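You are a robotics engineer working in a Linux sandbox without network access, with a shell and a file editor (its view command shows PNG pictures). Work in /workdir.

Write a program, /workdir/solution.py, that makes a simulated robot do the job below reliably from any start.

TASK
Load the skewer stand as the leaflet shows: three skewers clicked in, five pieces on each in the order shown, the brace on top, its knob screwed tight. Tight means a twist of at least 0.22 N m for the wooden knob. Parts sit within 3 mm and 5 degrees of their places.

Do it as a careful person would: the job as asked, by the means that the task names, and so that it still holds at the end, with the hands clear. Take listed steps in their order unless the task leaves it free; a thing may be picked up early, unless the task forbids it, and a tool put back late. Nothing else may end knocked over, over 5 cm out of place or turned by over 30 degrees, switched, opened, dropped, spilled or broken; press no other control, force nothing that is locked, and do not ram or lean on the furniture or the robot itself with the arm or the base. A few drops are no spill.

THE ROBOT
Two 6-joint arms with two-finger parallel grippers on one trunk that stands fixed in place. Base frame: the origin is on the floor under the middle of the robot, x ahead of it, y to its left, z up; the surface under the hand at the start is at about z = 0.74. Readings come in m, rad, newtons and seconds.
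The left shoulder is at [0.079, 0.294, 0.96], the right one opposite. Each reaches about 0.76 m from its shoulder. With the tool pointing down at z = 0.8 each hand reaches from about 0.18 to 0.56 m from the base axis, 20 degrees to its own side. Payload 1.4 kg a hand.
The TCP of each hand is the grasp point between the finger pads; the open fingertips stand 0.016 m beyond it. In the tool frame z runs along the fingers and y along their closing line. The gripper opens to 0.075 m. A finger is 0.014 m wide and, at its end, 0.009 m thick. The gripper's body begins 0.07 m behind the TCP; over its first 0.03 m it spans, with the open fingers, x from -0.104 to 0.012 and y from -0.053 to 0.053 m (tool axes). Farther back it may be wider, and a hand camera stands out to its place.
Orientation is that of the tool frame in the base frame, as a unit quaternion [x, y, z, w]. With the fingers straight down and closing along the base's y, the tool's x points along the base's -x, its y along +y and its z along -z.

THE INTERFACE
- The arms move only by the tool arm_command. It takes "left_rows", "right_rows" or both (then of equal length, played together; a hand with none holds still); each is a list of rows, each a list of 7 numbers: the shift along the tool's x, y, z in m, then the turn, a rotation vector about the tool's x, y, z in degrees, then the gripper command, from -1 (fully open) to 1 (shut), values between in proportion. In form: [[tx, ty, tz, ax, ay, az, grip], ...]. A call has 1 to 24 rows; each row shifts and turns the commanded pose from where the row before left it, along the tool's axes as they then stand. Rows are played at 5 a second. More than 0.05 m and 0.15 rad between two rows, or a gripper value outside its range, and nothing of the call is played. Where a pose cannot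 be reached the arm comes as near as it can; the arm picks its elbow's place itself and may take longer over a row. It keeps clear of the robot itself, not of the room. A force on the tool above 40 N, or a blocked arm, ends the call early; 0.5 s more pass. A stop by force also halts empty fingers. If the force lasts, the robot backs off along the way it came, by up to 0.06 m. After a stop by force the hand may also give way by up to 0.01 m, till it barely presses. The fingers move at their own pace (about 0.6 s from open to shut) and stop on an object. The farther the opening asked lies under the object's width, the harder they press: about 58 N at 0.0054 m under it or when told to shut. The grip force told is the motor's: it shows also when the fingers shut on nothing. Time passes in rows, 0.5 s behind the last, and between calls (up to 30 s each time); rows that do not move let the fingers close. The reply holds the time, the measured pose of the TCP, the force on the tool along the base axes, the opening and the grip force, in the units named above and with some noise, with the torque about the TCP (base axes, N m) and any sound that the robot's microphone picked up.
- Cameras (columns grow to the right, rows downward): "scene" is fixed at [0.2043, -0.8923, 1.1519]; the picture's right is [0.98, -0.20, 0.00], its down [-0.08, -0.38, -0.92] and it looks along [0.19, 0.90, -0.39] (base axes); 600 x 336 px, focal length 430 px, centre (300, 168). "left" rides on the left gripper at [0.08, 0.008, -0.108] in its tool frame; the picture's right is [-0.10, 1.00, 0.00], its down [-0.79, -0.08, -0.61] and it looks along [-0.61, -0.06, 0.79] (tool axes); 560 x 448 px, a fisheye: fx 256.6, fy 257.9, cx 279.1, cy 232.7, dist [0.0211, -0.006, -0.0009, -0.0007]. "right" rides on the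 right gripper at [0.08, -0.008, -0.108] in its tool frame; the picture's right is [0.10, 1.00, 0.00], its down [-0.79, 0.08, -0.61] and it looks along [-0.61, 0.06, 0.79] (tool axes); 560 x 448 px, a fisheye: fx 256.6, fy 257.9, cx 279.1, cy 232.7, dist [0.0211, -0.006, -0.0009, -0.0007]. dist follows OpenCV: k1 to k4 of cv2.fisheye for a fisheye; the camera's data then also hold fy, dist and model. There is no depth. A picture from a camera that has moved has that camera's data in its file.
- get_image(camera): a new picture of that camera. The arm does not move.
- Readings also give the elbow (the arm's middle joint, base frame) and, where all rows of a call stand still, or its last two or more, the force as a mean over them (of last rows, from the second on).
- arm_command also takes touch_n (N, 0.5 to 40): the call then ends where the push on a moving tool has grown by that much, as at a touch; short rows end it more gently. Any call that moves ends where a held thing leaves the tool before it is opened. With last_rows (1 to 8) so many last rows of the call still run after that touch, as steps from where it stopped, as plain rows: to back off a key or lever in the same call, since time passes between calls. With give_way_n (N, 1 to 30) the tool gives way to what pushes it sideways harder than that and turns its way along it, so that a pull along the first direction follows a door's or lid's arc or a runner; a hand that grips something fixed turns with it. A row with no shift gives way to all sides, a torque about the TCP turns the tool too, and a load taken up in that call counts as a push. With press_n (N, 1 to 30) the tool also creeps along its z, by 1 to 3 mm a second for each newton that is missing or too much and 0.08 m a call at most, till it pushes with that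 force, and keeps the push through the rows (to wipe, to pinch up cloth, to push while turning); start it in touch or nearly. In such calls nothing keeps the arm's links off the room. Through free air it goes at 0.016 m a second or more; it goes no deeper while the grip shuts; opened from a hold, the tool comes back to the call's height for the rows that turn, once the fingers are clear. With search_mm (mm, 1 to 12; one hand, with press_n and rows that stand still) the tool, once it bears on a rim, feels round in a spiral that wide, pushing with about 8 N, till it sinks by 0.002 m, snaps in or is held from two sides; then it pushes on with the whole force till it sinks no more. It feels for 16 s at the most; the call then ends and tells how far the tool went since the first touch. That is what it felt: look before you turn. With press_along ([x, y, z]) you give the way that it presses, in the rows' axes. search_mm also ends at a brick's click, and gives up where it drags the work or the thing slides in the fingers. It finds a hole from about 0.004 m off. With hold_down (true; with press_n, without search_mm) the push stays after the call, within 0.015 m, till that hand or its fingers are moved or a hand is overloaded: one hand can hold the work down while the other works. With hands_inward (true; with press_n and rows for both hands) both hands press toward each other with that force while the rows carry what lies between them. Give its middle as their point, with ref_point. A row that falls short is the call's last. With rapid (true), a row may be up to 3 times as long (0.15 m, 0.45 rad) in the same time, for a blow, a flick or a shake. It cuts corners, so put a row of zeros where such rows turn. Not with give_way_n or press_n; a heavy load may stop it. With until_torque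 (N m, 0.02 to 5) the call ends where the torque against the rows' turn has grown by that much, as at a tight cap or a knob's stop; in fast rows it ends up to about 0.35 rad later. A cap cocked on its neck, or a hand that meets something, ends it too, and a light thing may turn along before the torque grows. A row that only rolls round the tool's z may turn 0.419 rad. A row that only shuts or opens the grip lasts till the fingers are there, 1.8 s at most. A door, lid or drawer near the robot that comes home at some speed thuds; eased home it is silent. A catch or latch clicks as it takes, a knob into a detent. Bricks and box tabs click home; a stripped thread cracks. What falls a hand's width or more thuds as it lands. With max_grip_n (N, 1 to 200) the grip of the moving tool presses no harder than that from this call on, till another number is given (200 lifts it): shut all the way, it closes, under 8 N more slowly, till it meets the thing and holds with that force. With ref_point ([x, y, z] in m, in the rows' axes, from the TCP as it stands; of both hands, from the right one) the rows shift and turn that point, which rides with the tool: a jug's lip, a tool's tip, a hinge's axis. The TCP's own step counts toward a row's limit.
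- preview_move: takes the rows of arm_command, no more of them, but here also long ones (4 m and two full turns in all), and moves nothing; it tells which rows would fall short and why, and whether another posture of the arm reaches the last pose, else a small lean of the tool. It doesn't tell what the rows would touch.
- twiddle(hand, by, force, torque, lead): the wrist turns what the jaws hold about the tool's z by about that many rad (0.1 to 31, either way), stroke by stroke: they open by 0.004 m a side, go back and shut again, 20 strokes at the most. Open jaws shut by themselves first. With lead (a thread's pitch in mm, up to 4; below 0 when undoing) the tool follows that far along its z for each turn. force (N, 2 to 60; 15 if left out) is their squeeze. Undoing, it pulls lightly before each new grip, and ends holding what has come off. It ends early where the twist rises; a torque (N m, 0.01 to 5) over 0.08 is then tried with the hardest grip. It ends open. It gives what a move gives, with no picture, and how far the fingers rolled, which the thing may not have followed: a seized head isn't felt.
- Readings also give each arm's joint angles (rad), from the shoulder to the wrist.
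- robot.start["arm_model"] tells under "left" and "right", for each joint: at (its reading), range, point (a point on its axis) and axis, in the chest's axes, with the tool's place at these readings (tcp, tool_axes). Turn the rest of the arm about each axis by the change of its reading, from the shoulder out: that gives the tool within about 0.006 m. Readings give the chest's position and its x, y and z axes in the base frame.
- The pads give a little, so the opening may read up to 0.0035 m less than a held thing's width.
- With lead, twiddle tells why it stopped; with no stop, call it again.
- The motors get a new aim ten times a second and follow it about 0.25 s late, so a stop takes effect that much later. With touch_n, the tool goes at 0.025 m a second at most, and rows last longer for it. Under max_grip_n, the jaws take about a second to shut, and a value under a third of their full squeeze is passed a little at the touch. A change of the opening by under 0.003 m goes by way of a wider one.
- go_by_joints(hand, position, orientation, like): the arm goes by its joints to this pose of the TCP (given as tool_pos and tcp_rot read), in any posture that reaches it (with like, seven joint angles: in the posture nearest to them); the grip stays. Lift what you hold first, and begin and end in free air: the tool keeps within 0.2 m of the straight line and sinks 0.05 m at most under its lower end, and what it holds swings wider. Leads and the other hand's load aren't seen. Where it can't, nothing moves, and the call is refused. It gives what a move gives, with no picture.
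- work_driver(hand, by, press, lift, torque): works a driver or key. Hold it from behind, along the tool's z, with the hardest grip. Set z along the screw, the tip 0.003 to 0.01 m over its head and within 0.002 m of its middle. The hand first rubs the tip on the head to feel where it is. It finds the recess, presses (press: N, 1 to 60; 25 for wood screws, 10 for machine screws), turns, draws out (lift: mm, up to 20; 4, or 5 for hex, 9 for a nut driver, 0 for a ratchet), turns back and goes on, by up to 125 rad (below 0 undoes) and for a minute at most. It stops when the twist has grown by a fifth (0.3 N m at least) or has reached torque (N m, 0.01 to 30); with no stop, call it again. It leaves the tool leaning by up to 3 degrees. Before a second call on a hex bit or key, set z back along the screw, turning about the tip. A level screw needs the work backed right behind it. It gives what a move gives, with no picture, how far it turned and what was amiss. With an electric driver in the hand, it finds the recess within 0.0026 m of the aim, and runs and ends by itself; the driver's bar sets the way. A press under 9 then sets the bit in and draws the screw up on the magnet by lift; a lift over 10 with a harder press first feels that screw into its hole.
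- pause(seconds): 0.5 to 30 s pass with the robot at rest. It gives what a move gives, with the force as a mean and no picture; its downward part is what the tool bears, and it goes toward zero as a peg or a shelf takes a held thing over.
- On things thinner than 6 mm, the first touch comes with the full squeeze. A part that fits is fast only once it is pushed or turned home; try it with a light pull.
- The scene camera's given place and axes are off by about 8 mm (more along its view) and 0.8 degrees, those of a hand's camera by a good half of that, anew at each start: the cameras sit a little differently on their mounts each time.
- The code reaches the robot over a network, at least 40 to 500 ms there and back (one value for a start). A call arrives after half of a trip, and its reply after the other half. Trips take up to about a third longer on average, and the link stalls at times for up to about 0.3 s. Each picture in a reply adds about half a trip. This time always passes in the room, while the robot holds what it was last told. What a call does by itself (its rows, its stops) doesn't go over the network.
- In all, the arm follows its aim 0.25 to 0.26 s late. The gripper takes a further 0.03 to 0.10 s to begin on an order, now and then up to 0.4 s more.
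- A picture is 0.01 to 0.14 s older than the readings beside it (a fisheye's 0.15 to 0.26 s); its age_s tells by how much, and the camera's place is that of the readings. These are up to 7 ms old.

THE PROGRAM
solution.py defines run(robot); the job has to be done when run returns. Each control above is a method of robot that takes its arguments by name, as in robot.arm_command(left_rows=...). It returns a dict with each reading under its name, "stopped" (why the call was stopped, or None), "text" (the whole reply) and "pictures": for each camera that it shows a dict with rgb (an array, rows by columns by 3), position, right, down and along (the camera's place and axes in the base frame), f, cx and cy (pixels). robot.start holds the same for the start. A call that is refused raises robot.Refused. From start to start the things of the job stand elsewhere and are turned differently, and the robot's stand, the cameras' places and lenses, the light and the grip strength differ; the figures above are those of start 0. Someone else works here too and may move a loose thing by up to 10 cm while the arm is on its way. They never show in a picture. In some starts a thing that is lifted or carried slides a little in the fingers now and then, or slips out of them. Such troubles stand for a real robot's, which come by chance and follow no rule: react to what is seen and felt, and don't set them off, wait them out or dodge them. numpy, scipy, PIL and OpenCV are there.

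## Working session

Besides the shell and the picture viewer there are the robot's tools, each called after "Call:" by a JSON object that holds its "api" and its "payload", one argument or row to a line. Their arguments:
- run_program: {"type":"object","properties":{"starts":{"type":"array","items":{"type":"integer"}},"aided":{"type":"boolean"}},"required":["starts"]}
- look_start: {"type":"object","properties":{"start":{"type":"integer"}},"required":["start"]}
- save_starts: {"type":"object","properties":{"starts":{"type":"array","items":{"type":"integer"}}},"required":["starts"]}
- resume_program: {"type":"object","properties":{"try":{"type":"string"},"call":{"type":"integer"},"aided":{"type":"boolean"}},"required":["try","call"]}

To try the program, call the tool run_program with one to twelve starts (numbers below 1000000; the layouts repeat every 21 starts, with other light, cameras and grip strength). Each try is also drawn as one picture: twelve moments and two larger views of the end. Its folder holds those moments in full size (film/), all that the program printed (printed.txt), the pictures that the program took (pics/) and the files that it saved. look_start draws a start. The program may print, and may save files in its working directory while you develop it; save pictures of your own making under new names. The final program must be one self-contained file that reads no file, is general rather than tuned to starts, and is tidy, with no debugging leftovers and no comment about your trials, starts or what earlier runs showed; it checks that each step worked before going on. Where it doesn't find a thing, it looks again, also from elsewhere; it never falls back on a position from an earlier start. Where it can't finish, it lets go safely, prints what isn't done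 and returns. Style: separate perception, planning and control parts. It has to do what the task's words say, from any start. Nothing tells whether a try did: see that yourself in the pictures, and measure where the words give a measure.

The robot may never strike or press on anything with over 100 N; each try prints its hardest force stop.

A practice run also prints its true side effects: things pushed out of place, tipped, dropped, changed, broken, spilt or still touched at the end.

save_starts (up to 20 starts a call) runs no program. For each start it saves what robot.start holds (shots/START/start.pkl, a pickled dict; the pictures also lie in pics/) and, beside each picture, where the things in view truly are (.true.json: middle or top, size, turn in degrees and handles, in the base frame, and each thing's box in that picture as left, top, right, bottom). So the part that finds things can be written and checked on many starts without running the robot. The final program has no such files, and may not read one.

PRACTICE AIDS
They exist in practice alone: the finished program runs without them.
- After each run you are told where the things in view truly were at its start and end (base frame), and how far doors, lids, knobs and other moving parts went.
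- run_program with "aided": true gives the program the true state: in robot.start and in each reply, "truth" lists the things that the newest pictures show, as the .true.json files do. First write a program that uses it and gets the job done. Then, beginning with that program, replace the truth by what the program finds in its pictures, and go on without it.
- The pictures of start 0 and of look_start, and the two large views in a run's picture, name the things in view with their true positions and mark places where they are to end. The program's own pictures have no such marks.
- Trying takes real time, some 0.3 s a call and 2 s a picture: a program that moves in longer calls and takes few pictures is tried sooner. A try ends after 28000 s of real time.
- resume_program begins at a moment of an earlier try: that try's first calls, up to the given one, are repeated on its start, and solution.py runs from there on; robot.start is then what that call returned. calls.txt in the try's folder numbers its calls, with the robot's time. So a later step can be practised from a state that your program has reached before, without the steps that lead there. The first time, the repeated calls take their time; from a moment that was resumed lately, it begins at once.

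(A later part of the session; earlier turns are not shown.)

```bash
cd /workdir/dev; cat m7_job.py
```

```text
# ======================================================================================
# The job
# ======================================================================================

# Hand, place, azimuth and tilt (degrees) of the poses from which the table is surveyed.
LOOKOUTS = [("left", 0.28, 0.26, 1.0, -10, 0), ("right", 0.30, -0.40, 0.99, 0, 0), ("right", 0.44, -0.34, 0.98, 20, 12),
            ("right", 0.42, -0.12, 0.99, 45, 15), ("right", 0.30, -0.17, 1.0, 15, 0), ("right", 0.27, -0.27, 0.90, 35, 10),
            ("right", 0.27, -0.42, 0.99, -15, 0), ("left", 0.46, 0.22, 0.98, -10, 15), ("left", 0.48, 0.20, 0.87, -30, 25),
            ("left", 0.31, 0.14, 0.87, -40, 12), ("left", 0.30, 0.10, 0.99, -40, 10), ("left", 0.40, 0.0, 0.99, -45, 22)]
# Changes of the joint angles by which further rounds see the table from elsewhere.
VARIATIONS = np.array([[0, 0, 0, 0, 0, 0], [0.12, -0.05, 0, -0.2, 0, 0.15], [-0.12, -0.1, -0.1, 0.1, 0, -0.15]])
PARKS = {"left": Pose([0.28, 0.36, 0.99], leaning(0.0, 0.0)), "right": Pose([0.27, -0.42, 0.99], leaning(-15 * DEG, 0.0))}

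# How a kind is handled: the grip force, how exactly it is aimed, how far aside it is tried next,
# the force that counts as a touch, and how far beyond its place it is pushed.
Handling = collections.namedtuple("Handling", "grip tolerance aside touch push")
HANDLING = {**{kind: Handling(25, 1.2 * MM, 3 * MM, 9, 0) for kind in PIECES},
            SKEWER: Handling(200, 0.8 * MM, 2.5 * MM, 15, 15 * MM),
            BRACE: Handling(200, 0.6 * MM, 1.2 * MM, 8, 5 * MM),
            KNOB: Handling(200, 0.6 * MM, 1.6 * MM, 8, 4 * MM)}
CLEARANCE = 7 * MM
PITCH = 1.25 * MM
TIGHT = 0.33
PATIENCE = 20
# What the fits raise when a picture shows nothing of what they expect.
MISREADINGS = (ValueError, IndexError, ArithmeticError, cv2.error)


class Setback(Exception):
    """A step that didn't work and has to be begun anew."""


class Surprise(Setback):
    """A setback after which the whole table has to be looked over again."""


class Job:
    def __init__(self, robot):
        readings = dict(robot.start)
        self.robot = robot  #DEV
        self.hands = {side: Hand(robot, side, readings) for side in ("left", "right")}
        self.kins = {side: hand.kin for side, hand in self.hands.items()}
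        self.lookouts = [(self.hands[side], self.kins[side].inverse(Pose(place, leaning(azimuth * DEG, tilt * DEG)))[0])
                         for side, *place, azimuth, tilt in LOOKOUTS]
        self.variations = itertools.cycle(VARIATIONS)
        self.scene, self.tight, self.knocks = None, False, 0

    # ---- The steps in their order ----

    def work(self):
        self.survey()
        self.load_stand()

    def load_stand(self):
        tries = collections.Counter()
        while not self.tight:
            kind = self.scene.next_kind or KNOB
            tries[kind] += 1
            if tries[kind] > PATIENCE:
                raise Setback(f"no headway with the {kind.name}")
            if self.knocks > 2:
                raise Setback("something unseen is in the way")
            try:
                self.advance()
            except Setback as setback:
                print(f"Setback with the {kind.name}: {setback}")
                self.recover(isinstance(setback, Surprise))
            except MISREADINGS as fault:
                import traceback; traceback.print_exc()  #DEV
                print(f"Lost track of the {kind.name}: {fault}")
                self.recover(True)

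    def advance(self):
        """Moves one thing, as a rule onto the stand; when all are there, tightens the knob."""
        scene, kind = self.scene, self.scene.next_kind
        hand = next((hand for hand in self.hands.values() if hand.load), None)
        transfer = homing(self.kins, {side: hand.kin for side, hand in self.hands.items() if not hand.load}, scene)
        if transfer:
            self.carry_stand(self.hands[transfer.side], transfer)
        elif hand:
            self.bring(hand, open_goals(scene, kind) if hand.load.kind is SKEWER else table_goals(scene, hand.load.kind))
        elif kind is None:
            self.tighten()
        else:
            transfer = next_transfer(self.kins, scene, kind)
            if transfer is None:
                raise Surprise("there is no way to take it" if scene.of_kind(kind) else "it isn't to be seen")
            print('[%d %.0fs]' % (self.robot.n, self.hands['left'].readings['clock']), transfer.thing.kind.name, transfer.side, transfer.thing.pose.p / MM, 'to', transfer.end.p / MM, 'cost %.2f' % transfer.cost, 'tilt %.0f hold %.0f' % (angle_between(transfer.grasp.axis, -UP) / DEG, np.arcsin(-transfer.hold.R[2, 0]) / DEG))  #DEV
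            self.pick(self.hands[transfer.side], transfer)
            self.bring(self.hands[transfer.side], [transfer.goal])

    def recover(self, look_round):
        """Gets the hands clear after a setback, and forgets a load that has gone."""
        for hand in self.hands.values():
            if hand.load and not hand.grips(hand.load.kind):
                hand.load, look_round = None, True
            for _ in range(6):
                if min(Obstacles(self.scene).arm_gaps(hand.kin, hand.q, hand.spheres())) < 0.01:
                    hand.line(hand.tool.shifted(0.025 * UP), touch_n=15)
        if look_round:
            self.search()

    def finish(self):
        """Puts down whatever is still held and takes the hands away."""
        for hand in self.hands.values():
            with contextlib.suppress(Setback):
                if hand.load:
                    self.bring(hand, table_goals(self.scene, hand.load.kind, lying=hand.load.kind is SKEWER))
            with contextlib.suppress(Setback):
                self.park(hand)

    def not_done(self):
        if self.scene is None:
            return ["everything"]
        lacking = [f"{self.scene.lacking(kind)} x {kind.name}" for kind in WANTED if self.scene.lacking(kind)]
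        return lacking + ["tightening the knob"] * (not self.tight)

    # ---- Looking ----

    def survey(self):
        """Looks the table over with both hands, and from that finds the cameras' and the arms' errors and the scene."""
        for rounds_left, variation in zip((2, 1, 0), VARIATIONS):
            views = []
            for hand, posture in self.lookouts:
                hand.kin.error = 0 * hand.kin.error
                hand.through([posture + variation / 3])
                views.append(hand.look())
            for hand in self.hands.values():
                own = [view for view in views if view.kin is hand.kin]
                hand.mount = fit_mount(own)
                for view in own:
                    view.remount(hand.mount)
            stand, boards, steady = calibrate(views)
            if len(boards) == len(BOARD_SIZES) and (steady or not rounds_left):
                self.scene = Scene(views, stand, boards)
                print('survey', self.robot.n, 'stand', stand.p / MM, {k.name: len(self.scene.of_kind(k)) for k in WANTED})  #DEV
                return
        raise Setback("the stand and the boards weren't found")

    def search(self):
        """Looks the table over again, each time from other places, and finds the stand and all loose things anew."""
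        views, variation = [], next(self.variations)
        for hand, posture in sorted(self.lookouts, key=lambda lookout: lookout[0].side):
            with contextlib.suppress(Setback):
                hand.opening = hand.opening if hand.load else hand.WIDEST
                self.travel(hand, self.clear_posture(hand, posture + variation))
                self.robot.tag = 'search'  #DEV
                views.append(hand.past_the_load(hand.look()))
        if views:
            self.scene.renew(views)
        print('search', self.robot.n, len(views), {k.name: len(self.scene.of_kind(k)) for k in WANTED})  #DEV

    def clear_posture(self, hand, posture):
        """The posture, or one a little higher at which the hand is well clear of everything."""
        postures, room = hand.kin.readings_for(hand.kin.true_pose(posture).shifted(np.outer([0, 0.03, 0.06], UP)))
        clear = (room > 0.03) & (np.min(Obstacles(self.scene).arm_gaps(hand.kin, postures, hand.spheres()), 0) > 0.025)
        if not clear.any():
            raise Setback("there is no room to look from there")
        return postures[clear.argmax()]

    def see_stand(self, hand, view):
        stand = self.scene.stand_in(hand.past_the_load(view))
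        if stand is None:
            raise Surprise("the stand doesn't show as it should")
        return stand

    def see_load(self, hand, view):
        """Updates how the load sits in the jaws."""
        self.check(hand)
        fit = fit_in_hand(view, hand.load)
        print('    in hand', (view.tool.inverse().point(fit.pose.p) - hand.load.taken.p) / MM, fit.x[3:] / DEG, 'agree %.2f' % fit.agreement)  #DEV
        if fit.agreement > 0.25:
            hand.load.pose = view.tool.inverse() @ fit.pose

    # ---- Moving ----

    def check(self, hand, stopped=None):
        if hand.load and not hand.grips(hand.load.kind):
            raise Surprise("it slipped out of the jaws")
        if stopped and "passed its limit" in stopped:
            self.knocks += 1
            raise Surprise(stopped)
        if stopped:
            raise Setback(stopped)

    def move(self, hand, posture):
        for margin in (0.028, 0.016, 0.008):
            way = route(hand.kin, hand.q, posture, Obstacles(self.scene), hand.spheres(), margin)
            if way is not None:
                return self.check(hand, hand.through(way, 1.5 * margin))
        raise Setback("no free way")

    def park(self, hand):
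        if norm(hand.tool.p - PARKS[hand.side].p) > 0.03:
            self.move(hand, hand.kin.readings_for(PARKS[hand.side])[0])

    def travel(self, hand, posture):
        """Moves a hand through free air, with the other one out of the way."""
        for other in self.hands.values():
            if other is not hand:
                self.park(other)
        self.move(hand, posture)

    # ---- Taking ----

    def pick(self, hand, transfer):
        scene, thing, kind = self.scene, transfer.thing, transfer.thing.kind
        thing.pose = kind.like(thing.pose, transfer.grasp @ transfer.hold.inverse())
        hold = thing.pose.inverse() @ transfer.grasp
        hand.opening = kind.opening
        scene.tried.append(transfer.grasp)
        self.travel(hand, hand.kin.readings_for(backed_off(transfer.grasp, HOVER))[0])
        self.robot.tag = 'hover ' + kind.name  #DEV
        view = hand.look()
        scene.update(view)
        if thing in scene.loose:
            scene.examine(view, thing)
        if thing not in scene.loose:
            raise Setback("it isn't where it was")
        grasp = thing.pose @ hold
        moved = norm(grasp.p - transfer.grasp.p) > 0.015 or angle_between(grasp.axis, transfer.grasp.axis) > 15 * DEG
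        if moved or np.isinf(grasping(hand.kin, Obstacles(scene, [thing]), kind, grasp[None], -LEAST)[0]):
            raise Setback("it lies otherwise than it seemed")
        self.reach(hand, thing, hold)
        held = hand.tool.inverse() @ thing.pose
        hand.jaws(0, max_grip_n=HANDLING[kind].grip)
        print('    gap %.1f' % (hand.gap / MM), 'held', (held.p - hold.inverse().p) / MM)  #DEV
        if not hand.grips(kind):
            hand.jaws(kind.opening)
            hand.line(backed_off(hand.tool, HOVER))
            raise Setback("the jaws missed it")
        hand.load = Load(kind, squared(kind, held, hand.gap))
        scene.loose.remove(thing)
        self.check(hand, hand.line(hand.tool.shifted(LIFT * UP)))

    def reach(self, hand, thing, hold):
        """Brings the open jaws round a thing; if they are stopped, once more with their wide side farther from the table."""
        spread = (2, 2, 1, 1, 1, 1) if thing.kind is SKEWER else (2, 2, 2, 1.5, 1.5, 3)
        for hold in (hold, hold @ Pose([3 * MM, 0, 0])):
            grasp = thing.pose @ hold
            self.check(hand, hand.line(backed_off(grasp, 0.022)))
            hand.centre(grasp)
            hand.close_in(grasp)
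            self.robot.tag = 'at ' + thing.kind.name  #DEV
            view = self.scene.past_the_others(hand.look(), thing.pose.p)
            fit = refit(view, thing.kind, thing.pose, spread)
            if fit.agreement > 0.4:
                thing.pose = self.scene.grounded(view, thing.kind, fit.pose)
            grasp = thing.pose @ hold
            print('    at', fit.x[:3] / MM, fit.x[3:] / DEG, 'agree %.2f' % fit.agreement, 'short', hand.short_of(grasp) / MM)  #DEV
            if hand.short_of(grasp)[2] < 9 * MM:
                hand.centre(grasp)
                if abs(hand.short_of(grasp)[2]) > 3 * MM:
                    hand.close_in(grasp)
                    hand.centre(grasp)
                if np.all(abs(hand.short_of(grasp)) < np.array([4, 6, 6]) * MM):
                    return
        hand.line(backed_off(hand.tool, HOVER))
        raise Setback("the jaws don't get round it")

    def carry_stand(self, hand, transfer):
        """Lifts the stand by its stud and sets it down at the transfer's end."""
        print('[%d] carry stand' % self.robot.n, hand.side, self.scene.stand.p / MM, 'to', transfer.end.p / MM, 'turn %.0f' % (turn_vector(transfer.end.R @ self.scene.stand.R.T)[2] / DEG), 'cost %.2f' % transfer.cost, 'tilt %.0f' % (angle_between(transfer.grasp.axis, -UP) / DEG))  #DEV
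        hand.opening = STUD.opening
        self.scene.tried.append(transfer.grasp)
        self.travel(hand, hand.kin.readings_for(backed_off(transfer.grasp, HOVER))[0])
        self.robot.tag = 'hover stud'  #DEV
        stand = self.see_stand(hand, hand.look())
        hand.line(stand @ transfer.hold, touch_n=12)
        hand.centre(stand @ transfer.hold)
        hand.jaws(0, max_grip_n=200)
        print('    gap %.1f' % (hand.gap / MM), 'err', (hand.tool.p - (stand @ transfer.hold).p) / MM, hand.read('contact_force'))  #DEV
        if hand.grips(STUD):
            carry = transfer.end @ self.scene.stand.inverse()
            first, last = hand.tool, carry @ hand.tool
            for stop in (first.shifted(LIFT * UP), last.shifted(LIFT * UP), last):
                hand.line(stop, touching=True)
                print('    carried', (hand.tool.p - stop.p) / MM, hand.read('contact_force'), 'gap %.1f' % (hand.gap / MM))  #DEV
            self.scene = self.scene.with_stand_at(transfer.end)
        hand.jaws(STUD.opening)
        hand.line(backed_off(hand.tool, 0.04))
        self.search()

    # ---- Placing ----

    def bring(self, hand, goals):
        """Takes the load to the best of the goals and leaves it there."""
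        kind, obstacles, hold = hand.load.kind, Obstacles(self.scene), hand.load.pose.inverse()
        for least in (LEAST, -2 * LEAST):
            options = [(*(column[0] for column in placing(hand.kin, obstacles, kind, hold[None], goal, least)), goal)
                       for goal in goals]
            first, last, cost, goal = min(options, key=lambda option: option[2], default=(None, None, np.inf, None))
            if np.isfinite(cost):
                break
        else:
            raise Setback("it can't be put there as it is held")
        self.travel(hand, hand.kin.readings_for(first @ hold)[0])
        if goal.seat is None:
            self.set_down(hand, last)
        else:
            self.fit_on(hand, goal, (last.p - (self.scene.stand @ goal.seat).p)[2])

    def let_go(self, hand):
        kind, hand.load = hand.load.kind, None
        hand.jaws(kind.opening)
        self.check(hand, hand.line(backed_off(hand.tool, 0.04)))

    def set_down(self, hand, pose):
        kind = hand.load.kind
        self.robot.tag = 'set down ' + kind.name  #DEV
        self.see_load(hand, hand.look())
        for _ in range(2):
            if (hand.tool @ hand.load.pose).p[2] > pose.p[2] + 4 * MM:
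                hand.line(pose.shifted(-3 * MM * UP) @ hand.load.pose.inverse(), touching=True, touch_n=8)
        self.check(hand)
        print('    set down', ((hand.tool @ hand.load.pose).p - pose.p) / MM)  #DEV
        self.scene.loose.append(Thing(kind, rested(kind, pose)))
        self.let_go(hand)

    def align(self, hand, goal, aside):
        """Sets the load's foot over its mate, or by aside (away from the camera, to its right) beside it; returns that place."""
        kind = hand.load.kind
        tolerance = HANDLING[kind].tolerance
        for _ in range(5):
            self.robot.tag = 'over ' + kind.name  #DEV
            view = hand.look()
            self.see_load(hand, view)
            if kind in (BRACE, KNOB) and hand.load.barely_held:
                raise Setback("it sits at the very edge of the fingers")
            seat = self.see_stand(hand, view) @ goal.seat
            ahead = unit((hand.foot - view.pose.p) * [1, 1, 0])
            mouth = seat.point((goal.mouth - goal.seat.p[2]) * UP) + aside @ [ahead, np.cross(ahead, UP)]
            pose, miss = hand.tool @ hand.load.pose, mouth - hand.foot_at(hand.dipped(mouth[2]))
            yaw = bearing(seat.R[:, 0]) if kind is BRACE else None
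            print('    miss', miss[:2] / MM, 'height %.1f lean %.1f' % ((hand.foot - mouth)[2] / MM, angle_between(pose.axis, UP) / DEG))  #DEV
            lean = angle_between(pose.axis, UP) > (5 if kind in PIECES else 3) * DEG
            if lean or hand.foot[2] - mouth[2] > 16 * MM or norm(miss[:2]) > 7 * MM:
                R = turn_onto(pose.axis, UP) @ pose.R
                R = R if yaw is None else about(2, wrap(yaw - bearing(R[:, 0]), kind.symmetry)) @ R
                self.check(hand, hand.line(Pose(mouth + CLEARANCE * UP - kind.foot, R) @ hand.load.pose.inverse()))
                hand.aim_at(mouth, 2 * tolerance, yaw)
            else:
                hand.aim_at(mouth, tolerance, yaw)
                if norm(miss[:2]) < 4 * tolerance:
                    break
        return mouth

    def fit_on(self, hand, goal, rise):
        """Puts the load on its mate, lets go of it at rise above its seat, and sees that it is there."""
        scene, kind = self.scene, hand.load.kind
        depth = goal.mouth - goal.seat.p[2] - kind.foot[2] - rise
        for aside in np.array([(0, 0), (0, 0), (1, 0), (-1, 0), (0, 1), (0, -1)]) * HANDLING[kind].aside:
            mouth = self.align(hand, goal, aside)
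            entered = self.enter(hand, mouth, depth)
            self.check(hand)
            if entered:
                break
            hand.load = Load(kind, hand.load.pose, bumped=True)
            hand.line(hand.tool.shifted((mouth[2] + CLEARANCE + 3 * MM - hand.foot[2]) * UP))
        else:
            raise Setback("it doesn't go on")
        thing = Thing(kind, goal.seat.shifted(rise * UP * (kind is KNOB)))
        scene.fitted.append(thing)
        hand.heard = ""
        self.let_go(hand)
        self.robot.tag = 'done ' + kind.name  #DEV
        if "pop" in hand.heard or not scene.shows(hand.look(), thing):
            scene.fitted.remove(thing)
            if not kind.skin:
                scene.loose.append(Thing(kind, scene.stand @ thing.pose))
            raise Surprise("it didn't stay in its place")

    def enter(self, hand, mouth, depth):
        """Lowers the load onto its mate; returns whether it went on. Friction in the arm may feign a touch."""
        kind, handling = hand.load.kind, HANDLING[hand.load.kind]
        hand.heard = ""
        hand.dip(mouth[2] - 6 * MM, touching=True)
        print('    dipped %.1f' % ((mouth[2] - hand.foot[2]) / MM), 'off', (hand.foot - mouth)[:2] / MM, 'F', hand.read('contact_force'))  #DEV
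        if kind is KNOB:
            return self.start_thread(hand, mouth)
        reached = -np.inf
        for _ in range(4):
            before, force = reached, handling.touch * (1.7 if reached > 7 * MM else 1)
            reached = hand.lower(mouth, depth + handling.push, force)
            if self.is_home(hand, reached - depth) or reached < before + 1.5 * MM:
                break
        threaded = kind in PIECES and reached > kind.height + 4 * MM
        return (threaded or self.is_home(hand, reached - depth)) and norm((hand.foot - mouth)[:2]) < 0.01

    @staticmethod
    def is_home(hand, beyond):
        if hand.load.kind is SKEWER:
            return "snap" in hand.heard or "click" in hand.heard
        return beyond > (-8 * MM if hand.load.kind in PIECES else -3.5 * MM)

    def start_thread(self, hand, mouth):
        """Turns the knob under a light push; returns whether it has sunk onto the stud."""
        before, tool = hand.foot[2], hand.tool.shifted(mouth - (LEAD_IN + 3 * MM) * UP - hand.foot)
        hand.spin(tool, mouth, -110 * DEG, touching=True)
        after = hand.foot[2]
        print('    thread: below mouth %.1f then %.1f' % ((mouth[2] - before) / MM, (mouth[2] - after) / MM), hand.read('contact_force'))  #DEV
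        if before - after > 3.5 * MM or mouth[2] - after > 4.5 * MM:
            return True
        hand.line(hand.tool.shifted(0.011 * UP), touching=True)
        print('    pulled %.1f' % ((hand.foot[2] - after) / MM), hand.read('contact_force'))  #DEV
        if hand.foot[2] - after < 3 * MM:
            hand.line(hand.tool.shifted(-MM * UP), touching=True)
            return True
        hand.spin(hand.tool, mouth, 110 * DEG)
        return False

    # ---- Tightening ----

    def tighten(self):
        """Screws the knob down stroke by stroke, and measures the twist that it bears."""
        scene, knob = self.scene, self.scene.fitted[-1]
        planned = (scene.stand @ knob.pose).p
        stroke = best_stroke(self.kins, scene, planned)
        if stroke is None:
            raise Setback("no hand can turn it")
        hand, first, angle = self.hands[stroke[0]], *stroke[1:]
        hand.opening = KNOB.opening
        self.travel(hand, hand.kin.readings_for(first.shifted(0.02 * UP))[0])
        self.robot.tag = 'tighten'  #DEV
        view = hand.look()
        centre = (self.see_stand(hand, view) @ knob.pose).p
        first = first.shifted(centre - planned)
        print('[%d] tighten' % self.robot.n, hand.side, 'angle %.2f tilt %.0f' % (angle, angle_between(first.axis, -UP) / DEG), centre / MM)  #DEV
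        self.check(hand, hand.line(first))
        for _ in range(int(44 / angle) + 1):
            hand.jaws(0, max_grip_n=200)
            if not hand.grips(KNOB):
                scene.fitted.remove(knob)
                break
            sink = np.clip(knob.pose.p[2] + KNOB.foot[2] - BRACE_TOP, 0, PITCH * angle / (2 * np.pi))
            stopped = hand.spin(first, centre, -angle, sink, touching=True, until_torque=0.3)
            print('    stroke', (hand.tool.p - TABLE * UP) / MM, 'F', hand.read('contact_force'), 'M', hand.read('moment'))  #DEV
            first, knob.pose = first.shifted(-sink * UP), knob.pose.shifted(-sink * UP)
            self.tight = bool(stopped) and hand.wind_up(centre, TIGHT) > TIGHT
            if self.tight:
                hand.spin(hand.tool, centre, 0.005)
                break
            hand.jaws(KNOB.opening)
            back = (bearing(first.R[:, 1]) - bearing(hand.tool.R[:, 1]) + 0.3) % (2 * np.pi) - 0.3
            hand.spin(Pose(centre, about(2, -back)) @ first.shifted(-centre), centre, back, stride=0.04)
        hand.jaws(KNOB.opening)
        hand.line(hand.tool.shifted(0.025 * UP))
        self.robot.tag = 'tight'  #DEV
        hand.look()  #DEV
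        if not self.tight:
            raise (Surprise if scene.lacking(KNOB) else Setback)("it doesn't get tight")


def run(robot):
    job = Job(robot)
    try:
        job.work()
    except (Setback, robot.Refused, *MISREADINGS) as trouble:
        import traceback; traceback.print_exc()  #DEV
        print(f"Giving up: {trouble}")
    if job.scene:
        job.finish()
    print("Not done: " + ", ".join(job.not_done()) if job.not_done() else "The stand is loaded and its knob is tight.")
```

```bash
cd /workdir/dev; cat m4_things.py | sed -n 1,360p
```

```text
# ======================================================================================
# Perception: the things on the table
# ======================================================================================

TABLE = 0.74
BOARD = 10 * MM

SOCKETS = 64 * MM * heading(np.array([180, 60, -60]) * DEG)
SOCKET_TOP = 26.5 * MM
COLLAR_TOP = 30.5 * MM
SKEWER_LENGTH = 147 * MM
SHOULDER_TOP = 155.5 * MM
BRACE_TOP = 169.5 * MM
STUD_TOP = 182 * MM
TRAY = 5 * MM
RIM_PARTS = [Part("dark", lathe((107.8, 18.4), (99, 0), corners=120), 17.4 * MM)]
SOCKET_PARTS = [Part("brass", lathe((10.8, 5), (10.8, 26.4)) + at, 12 * MM) for at in SOCKETS]
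POST_PARTS = [Part(None, lathe((4.9, 20), (4.9, 154.5)), 30 * MM), Part(None, lathe((10.1, 154.5), (10.1, 155.4))),
              Part(None, lathe((3.65, 155.4), (3.65, 181.9)))]
SHAFT = lathe((2.95, 0), (2.95, 136.6), (0.4, 146.8), corners=16)
PEG = Pose([-0.045, 0, 0.026])
HOLDER = Pose([0.1025, 0, 0.02])
HOLDER_SIZE = (34, 164)
TABLE_SIZE = (620, 1200)
BOARD_SIZES = {"white": (319.6, 209.7), "wood": (269.5, 189.7)}


def on_table(xy, yaw=0.0, height=0.0):
    return Pose([xy[0], xy[1], TABLE + height], about(2, yaw))


def board_parts(name):
    return [Part(name, slab(*BOARD_SIZES[name], 12, (0, 0), (0, 10)), 9 * MM)]


def spins(period):
    """Turns about a thing's axis that leave it looking the same; a period of 0 stands for a round thing."""
    return Pose(np.zeros(3), about(2, np.arange(0, 2 * np.pi - 0.01, period or 15 * DEG)))


class Kind:
    """A sort of loose thing, in its own frame with z along its axis.

    parts give its outline and holes what shows besides from close by, pucks (x, y, z, radius, half height)
    enclose it, width is what the jaws span, tips the heights at which the fingertips may end, symmetry the turn
    after which it looks the same (0 if round), and skin the ranges of hue and chroma by which it is known.
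    It can be gripped alike in each of the attitudes in sides, at the cost in skews.
    """

    def __init__(self, name, parts, pucks, width, tips, symmetry=0, skin=None, holes=()):
        self.name, self.parts, self.holes, self.symmetry, self.skin = name, parts, list(holes), symmetry * DEG, skin
        self.pucks, self.width, self.tips = np.array(pucks, float) * MM, width * MM, np.array(tips) * MM
        self.body = np.vstack([part.body for part in parts])
        self.height = np.ptp(self.body[:, 2])
        self.foot = (self.pucks[:, 2] - self.pucks[:, 4]).min() * UP
        self.opening = self.width + 14 * MM
        self.twins = self.sides = spins(self.symmetry)
        self.skews = 0.0

    def matches(self, view, pixels):
        """Whether the patch that the pixels span has this kind's skin."""
        hue, chroma = view.skin(pixels)
        return self.skin[0] < hue < self.skin[1] and self.skin[2] < chroma < self.skin[3]

    def close_up(self, view, pose):
        """The parts that show from close by."""
        return self.parts + self.holes

    def like(self, pose, other):
        """Of the poses in which the thing looks the same as in pose, the one turned most like other."""
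        twins = pose @ self.twins
        twin = twins[np.sum(twins.R * other.R, (1, 2)).argmax()]
        return twin if self.symmetry else Pose(twin.p, turn_onto(other.axis, twin.axis) @ other.R)


class Piece(Kind):
    """A piece of food: round or square with rounded edges, a hole along its axis, and alike at both ends."""

    def __init__(self, name, material, width, height, corner, edge, skin):
        rounding = [(edge, -height / 2), (0.3 * edge, 0.3 * edge - height / 2), (0, edge - height / 2)]
        body = slab(width, width, corner, *rounding, *[(inset, -z) for inset, z in rounding])
        super().__init__(name, [Part(material, body)], [(0, 0, 0, norm(body[:, :2]).max() / MM, height / 2)], width,
                         [z - height / 2 for z in (12, 8, 3.5) if height - z > 11], 90 * (corner < width / 2), skin)
        self.twins, self.sides = (Pose(np.zeros(3), np.vstack([R, about(0, np.pi) @ R])) for R in (self.twins.R, spins(0).R))
        spans = np.ptp(self.sides.inverse().points(body)[..., 1], axis=-1)
        self.skews = 3 * ramp(spans - self.width, 0.5 * MM, 6.5 * MM)
        self.opening = max(self.opening, spans.max() + 10 * MM)

    def close_up(self, view, pose):
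        facing = unit(view.pose.p - pose.p) @ pose.axis
        hole = Part(None, lathe((4.5, np.sign(facing) * self.height / 2 / MM)))
        return self.parts + [hole] * int(abs(facing) > 0.3)


PIECES = [Piece("onion", "onion", 34.7, 18, 17.35, 1.3, (-48, -15, 0.2, 1.5)),
          Piece("pork", "meat", 30.5, 27, 7.8, 2.0, (8, 28, 0.2, 0.44)),
          Piece("pickle", "pickle", 29.0, 19, 14.5, 1.4, (86, 115, 0.45, 1.5)),
          Piece("sausage", "meat", 30.8, 23, 15.4, 1.2, (10, 30, 0.44, 1.2)),
          Piece("pineapple", "pineapple", 30.7, 20, 6.4, 2.2, (72, 85, 0.55, 1.5))]
SKEWER = Kind("skewer", [Part("steel", lathe((10.3, -0.6))), Part(None, SHAFT, 8 * MM)],
              [(0, 0, -2, 9.5, 2), (0, 0, -12, 5, 5)] + [(0, 0, z, 3, 10) for z in range(17, 138, 20)], 5.8, (90, 100))
BRACE_ARM = slab(44, 12.7, 0.1, (0, 5.1)) + [0.035, 0, 0]
BRACE = Kind("brace", [Part("steel", lathe((15.1, 14.2)))]
             + [Part("steel", BRACE_ARM @ about(2, bearing(at)).T) for at in SOCKETS]
             + [Part("steel", lathe((10.25, 5.9)) + at) for at in SOCKETS],
             [(0, 0, 7, 15, 7)] + [(*at[:2] * f / MM, 3, 9.8, 3) for at in SOCKETS for f in (0.4, 0.7, 1)],
             29, (6.5,), 120,
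             holes=[Part(None, lathe((4.7, 14.21)))] + [Part(None, lathe((4.3, 5.91)) + at) for at in SOCKETS])
KNOB = Kind("knob", [Part("knob", lathe((10.4, -12.3), (17.6, -6.4), (17.6, 4.3), (16.2, 6.4))),
                     Part(None, lathe((10.4, -27), (10.4, -12.3)))],
            [(0, 0, -1, 17.6, 7.4), (0, 0, -17.5, 10.4, 9.5)], 35, (-6,), 0, (32, 44, 0.4, 0.9))
STUD = Kind("stud", POST_PARTS[2:], [(0, 0, 169, 3.65, 13)], 7.3, (159, 171.5))
WANTED = {SKEWER: 3, **{kind: 3 for kind in PIECES}, BRACE: 1, KNOB: 1}


class Thing:
    def __init__(self, kind, pose):
        self.kind, self.pose = kind, pose


class Load(Thing):
    """A thing in the jaws: its pose in the tool frame, that pose as it was taken, and whether it has bumped since."""

    def __init__(self, kind, pose, bumped=False):
        super().__init__(kind, pose)
        self.taken, self.bumped = pose, bumped

    @property
    def barely_held(self):
        """Whether its axis passes outside the fingertips."""
        return self.pose.point(self.pose.inverse().point(ANCHOR) * UP)[0] > 6.5 * MM


def guess_stand(view):
    """A rough pose of the stand, from brass sockets on a dark tray."""
    spots = []
    for blob in view.blobs("brass"):
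        spot = view.on_level(blob.mean(0), TABLE + 0.018)
        around = spot + 0.03 * heading(np.arange(12) * np.pi / 6)
        if 0.2 < spot[0] < 0.7 and abs(spot[1]) < 0.45 and view.at("dark", around).mean() > 0.6:
            spots.append(spot)
    disc = lathe((35, 18), (90, 18), corners=18)
    best, least = None, 0.75
    for a, b in itertools.permutations(spots, 2):
        if abs(norm(b - a) - norm(SOCKETS[1] - SOCKETS[0])) < 0.025:
            yaw = bearing(b - a) - bearing(SOCKETS[1] - SOCKETS[0])
            middle = (a + b) / 2 - about(2, yaw) @ (SOCKETS[0] + SOCKETS[1]) / 2
            pose = on_table(middle, wrap(yaw, 120 * DEG))
            points = pose.points(disc)
            score = view.at("dark", points)[view.sees(points)].sum() / max(view.sees(points).sum(), 20)
            if score > least:
                best, least = pose, score
    return best


def fit_from_afar(view, parts, pose, doubt, reaches):
    """A fixed thing in a picture whose own pose is uncertain by doubt (shift, turn)."""
    relative = view.pose.inverse() @ pose
    return Fit([view], parts, lambda x: view.pose.nudged(-x) @ relative, np.repeat(doubt, 3), reaches)


def plan_view(views, material, height, step):
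    """A map of the table: grid points at a height, and how much they look like the material."""
    flat = np.mgrid[0.13:0.88:step, -0.70:0.66:step].transpose(1, 2, 0)
    grid = np.dstack([flat, np.full(flat.shape[:2], TABLE + height)])
    total, weights = 0.0, 1e-9
    for view in views:
        uv, sight = view.project(grid), grid - view.pose.p
        weight = (sample(view.free, uv) > 0.99) * (sight[..., 2] / norm(sight) ** 2) ** 4
        total, weights = total + sample(view.colour(material), uv) * weight, weights + weight
    return grid, (total / weights).astype(np.float32)


def best_match(grid, plan, pattern, radius, yaws):
    """Where a pattern (a function of x and y: 1 on the material, -1 off it) suits a map best, and how well."""
    step = grid[1, 0, 0] - grid[0, 0, 0]
    count = int(radius / step)
    offsets = np.mgrid[-count:count + 1, -count:count + 1].transpose(1, 2, 0) * step
    best = (-np.inf, None)
    for yaw in yaws:
        wanted = pattern(*np.moveaxis(offsets @ about(2, yaw)[:2, :2], 2, 0))
        kernel = (wanted > 0) / np.sum(wanted > 0) - (wanted < 0) / np.sum(wanted < 0)
        score = cv2.filter2D(plan, -1, kernel.astype(np.float32), borderType=cv2.BORDER_CONSTANT)
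        at = np.unravel_index(score.argmax(), score.shape)
        if score[at] > best[0]:
            best = (score[at], Pose(grid[at], about(2, yaw)))
    return best


def find_rectangle(views, material, height, size, step, yaws):
    """How well a rectangle of the material (size in mm) shows at a height, and its pose."""
    half = np.array(size) * MM / 2

    def pattern(x, y):
        outside = np.maximum(abs(x) - half[0], abs(y) - half[1])
        return -np.sign(outside) * (abs(outside) < 0.03)

    return best_match(*plan_view(views, material, height, step), pattern, norm(half + 0.03), yaws)


def outside_of(pose, size, at):
    """How far points lie outside a rectangle (size in mm), seen from above."""
    return (abs(((at - pose.p) @ pose.R)[..., :2]) - np.array(size) * MM / 2).max(-1)


def find_board(views, name):
    score, pose = find_rectangle(views, name, BOARD, BOARD_SIZES[name], 0.004, np.arange(-90, 90, 3) * DEG)
    fit = fit_pose(views, board_parts(name), pose.shifted(-BOARD * UP), (0.01, 1e-5, 1e-5, 3 * DEG), (8, 4))
    return fit.pose if score > 0.4 else None


def find_leaflet(views, stand):
    """The middle of the leaflet's foot, the edge of the paper beyond the stand."""
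    grid, plan = plan_view(views, "white", 0.0, 0.004)
    ahead = grid - stand.p
    plan *= (abs(ahead[..., 0] - 0.24) < 0.14) & (abs(ahead[..., 1]) < 0.4)
    return best_match(grid, plan, lambda x, y: np.sign(x) * (abs(x) < 0.016) * (abs(y) < 0.21), 0.22,
                      np.arange(-30, 31, 2) * DEG)[1]


def find_brace(views, table):
    def pattern(x, y):
        along, across = (np.stack([x, y], -1) @ axes[:, :2].T / 0.064 for axes in (SOCKETS, np.cross(UP, SOCKETS)))
        outside = np.hypot(along - np.clip(along, 0, 0.066), across).min(-1) - 0.006
        return (outside < 0) * 1.0 - ((outside > 0.006) & (outside < 0.02))

    plans = [plan_view(views, "steel", height, 0.003) for height in (0.011, 0.031)]
    guesses = [best_match(grid, plan * (outside_of(table, TABLE_SIZE, grid) < 0), pattern, 0.095, np.arange(0, 120, 5) * DEG)[1]
               for grid, plan in plans]
    fit = max((fit_pose(views, BRACE.parts, guess.shifted(-0.005 * UP), (0.005, 0.006, 6 * DEG, 5 * DEG), (7, 4, 3, 2))
               for guess in guesses), key=lambda fit: fit.support)
    return [Thing(BRACE, fit.pose)] if fit.agreement > 0.45 else []


def find_skewers(views, board):
    """The skewers that stand in the holder on the wooden board."""
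    fits = [fit_pose(views, SKEWER.parts[:1], board @ HOLDER @ Pose([0, y, 0.0145]), (0.003, 1e-5, 1e-5, 1e-5), (4, 2))
            for y in (0.055, 0.0, -0.055)]
    return [Thing(SKEWER, fit.pose) for fit in fits if fit.agreement > 0.15]


def spot(view, kinds):
    """(kind, middle) for each patch that has the colour and about the size of a thing on the table."""
    spots = []
    for kind in kinds:
        for blob in view.blobs(kind.name, 30):
            at = view.on_level(blob.mean(0), TABLE + (0.022 if kind is KNOB else BOARD / 2 + kind.height / 2))
            if kind.matches(view, blob) and 0.15 < at[0] < 0.9 and abs(at[1]) < 0.7:
                rim = silhouette(view, Pose(at), kind.parts[0].body)[1]
                size = len(blob) / cv2.contourArea(rim.astype(np.float32))
                if (0.25 if kind is KNOB else 0.5) < size < 1.5 and sample(view.free, rim).mean() > 0.85:
                    spots.append((kind, at))
    return spots


def gather(views, kinds, stand):
    """(kind, middle, views that show it) for each thing spotted, the best attested first."""
    groups = []
    for view in views:
        for kind, at in spot(view, kinds):
            if norm(stand.points(SOCKETS)[:, :2] - at[:2]).min() < 0.022:
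                continue
            sight = at - view.pose.p
            entry = (at, (sight[2] / norm(sight) ** 2) ** 4, view)
            group = next((g for k, g in groups if k is kind and norm(g[0][0] - at) < 0.024), None)
            if group is None:
                groups.append((kind, [entry]))
            else:
                group.append(entry)
                group.sort(key=lambda e: -e[1])
    groups.sort(key=lambda item: -sum(e[1] ** 0.25 for e in item[1]))
    return [(kind, np.average([e[0] for e in group], 0, [e[1] for e in group]), [e[2] for e in group])
            for kind, group in groups]


def hole_evidence(views, kind, pose):
    """How clearly a dark hole shows where a piece at pose would have one, from 0 to 1."""
    if kind not in PIECES:
        return 0.7
    evidence, weights = 0.0, 0.1
    for view in views:
        facing = unit(view.pose.p - pose.p) @ pose.axis
        z = np.sign(facing) * kind.height / 2 / MM
        hole, flesh = (view.at("shade", pose.points(lathe((r, z), corners=10))).mean() for r in (1.5, 8))
        weight = max(abs(facing) - 0.25, 0)
        evidence, weights = evidence + weight * np.clip((hole - flesh) / 0.4, 0, 1), weights + weight
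    return evidence / weights


def fit_resting(views, kind, at, R, level, tilt_spread, reaches=(5, 3, 2)):
    """Fits a thing whose lowest point rests at level, starting from the attitude R."""
    def place(x):
        turned = turn(x[3:]) @ R
        return Pose([at[0] + x[0], at[1] + x[1], level + x[2] - (kind.body @ turned[2]).min()], turned)

    spread = [0.008, 0.008, 1.2 * MM, tilt_spread, tilt_spread, 25 * DEG]
    return Fit(views, kind.parts, place, spread, reaches)


def resting_poses(views, kind, at, levels, by_edge):
    """How a piece or the knob near at may lie: (score, pose) for flat, leaning and on its side, the best first."""
    def best(attitudes, levels, tilt_spread, penalty):
        fits = [fit_resting(views, kind, start(level), R, level, tilt_spread) for R in attitudes for level in levels]
        scores = [fit.agreement + 0.3 * hole_evidence(views, kind, fit.pose) for fit in fits]
        return max(scores) - penalty, fits[np.argmax(scores)].pose

    def start(level):
        return at if len(views) > 1 else views[0].on_level(views[0].project(at), level + kind.height / 2)

    yaws = [about(2, yaw * DEG) for yaw in ((0, 30, 60) if kind.symmetry else (0,))]
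    ways = [about(2, azimuth * DEG) for azimuth in range(0, 360, 45)]
    found = [best(yaws + [about(0, np.pi)] * (kind is KNOB), levels, 0.3 * DEG, 0.0)]
    if found[0][0] < 1.08:
        leaning_ = [way @ about(1, 25 * DEG) @ way.T @ found[0][1].R for way in ways[::2]]
        lying = [way @ about(1, 70 * DEG) for way in ways] if kind is KNOB else [way @ about(1, np.pi / 2) for way in ways[:4]]
        found += [best(leaning_, levels[:1], 15 * DEG, 0.07 if by_edge else 0.2), best(lying, levels, 3 * DEG, 0.07)]
    return sorted(found, key=lambda item: -item[0])


class Landmark:
    """A fixed outline for the bundle adjustment; spread is (level shift, height, tilt, turn)."""

    def __init__(self, parts, pose, spread=(0.03, 1e-5, 1e-5, 10 * DEG)):
        self.parts, self.pose, self.spread = parts, pose, np.array(spread)[[0, 0, 1, 2, 2, 3]]


def adjust(views, landmarks, arms, reach, matches=None):
    """Bundle adjustment: the joint errors of the given arms, the views' poses and the landmarks' poses together."""
    if matches is None:
        matches = [(i, j, trace(view, mark.pose, mark.parts, reach))
                   for i, view in enumerate(views) for j, mark in enumerate(landmarks)]
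    rows = [(np.full(found.sum(), i), np.full(found.sum(), j), points[found],
             unit(np.cross(*(views[i].rays(edge[found] + k * normal[found, ::-1] * [1, -1]) for k in (0, 1))))
             @ views[i].pose.R * views[i].focal[0])
            for i, j, (points, edge, normal, found) in matches if found.sum() > max(8, 0.5 * len(found))]
    if not rows:
        return
    seen_in, part_of, points, planes = (np.concatenate(column) for column in zip(*rows))
    q, mounts = np.array([view.q for view in views]), stack([view.mount for view in views])
    read = stack([view.kin.true_pose(view.q) for view in views])
    places, freedom = stack([mark.pose for mark in landmarks]), np.array([mark.spread for mark in landmarks])
    slack = np.repeat([0.8 * MM, 0.15 * DEG], 3)
    sizes = np.cumsum([len(arms) * len(Kinematics.ERROR_SPREAD), 6 * len(views)])

    def unpack(x):
        errors, strays, moves = np.split(x, sizes)
        errors = errors.reshape(-1, len(Kinematics.ERROR_SPREAD)) * Kinematics.ERROR_SPREAD
        tools = Pose(read.p, read.R)
        for kin, error in zip(arms, errors):
            own = np.array([view.kin is kin for view in views])
            tool = kin.true_pose(q[own], error)
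            tools.p[own], tools.R[own] = tool.p, tool.R
        return errors, (tools @ mounts).nudged(strays.reshape(-1, 6) * slack), places.nudged(moves.reshape(-1, 6) * freedom)

    def misses(x):
        _, cameras, poses = unpack(x)
        relative = (cameras[:, None].inverse() @ poses[None])[seen_in, part_of]
        return np.sum(unit(relative.point(points)) * planes, 1)

    start = np.concatenate([*(kin.error / Kinematics.ERROR_SPREAD for kin in arms), np.zeros(6 * len(views + landmarks))])
```

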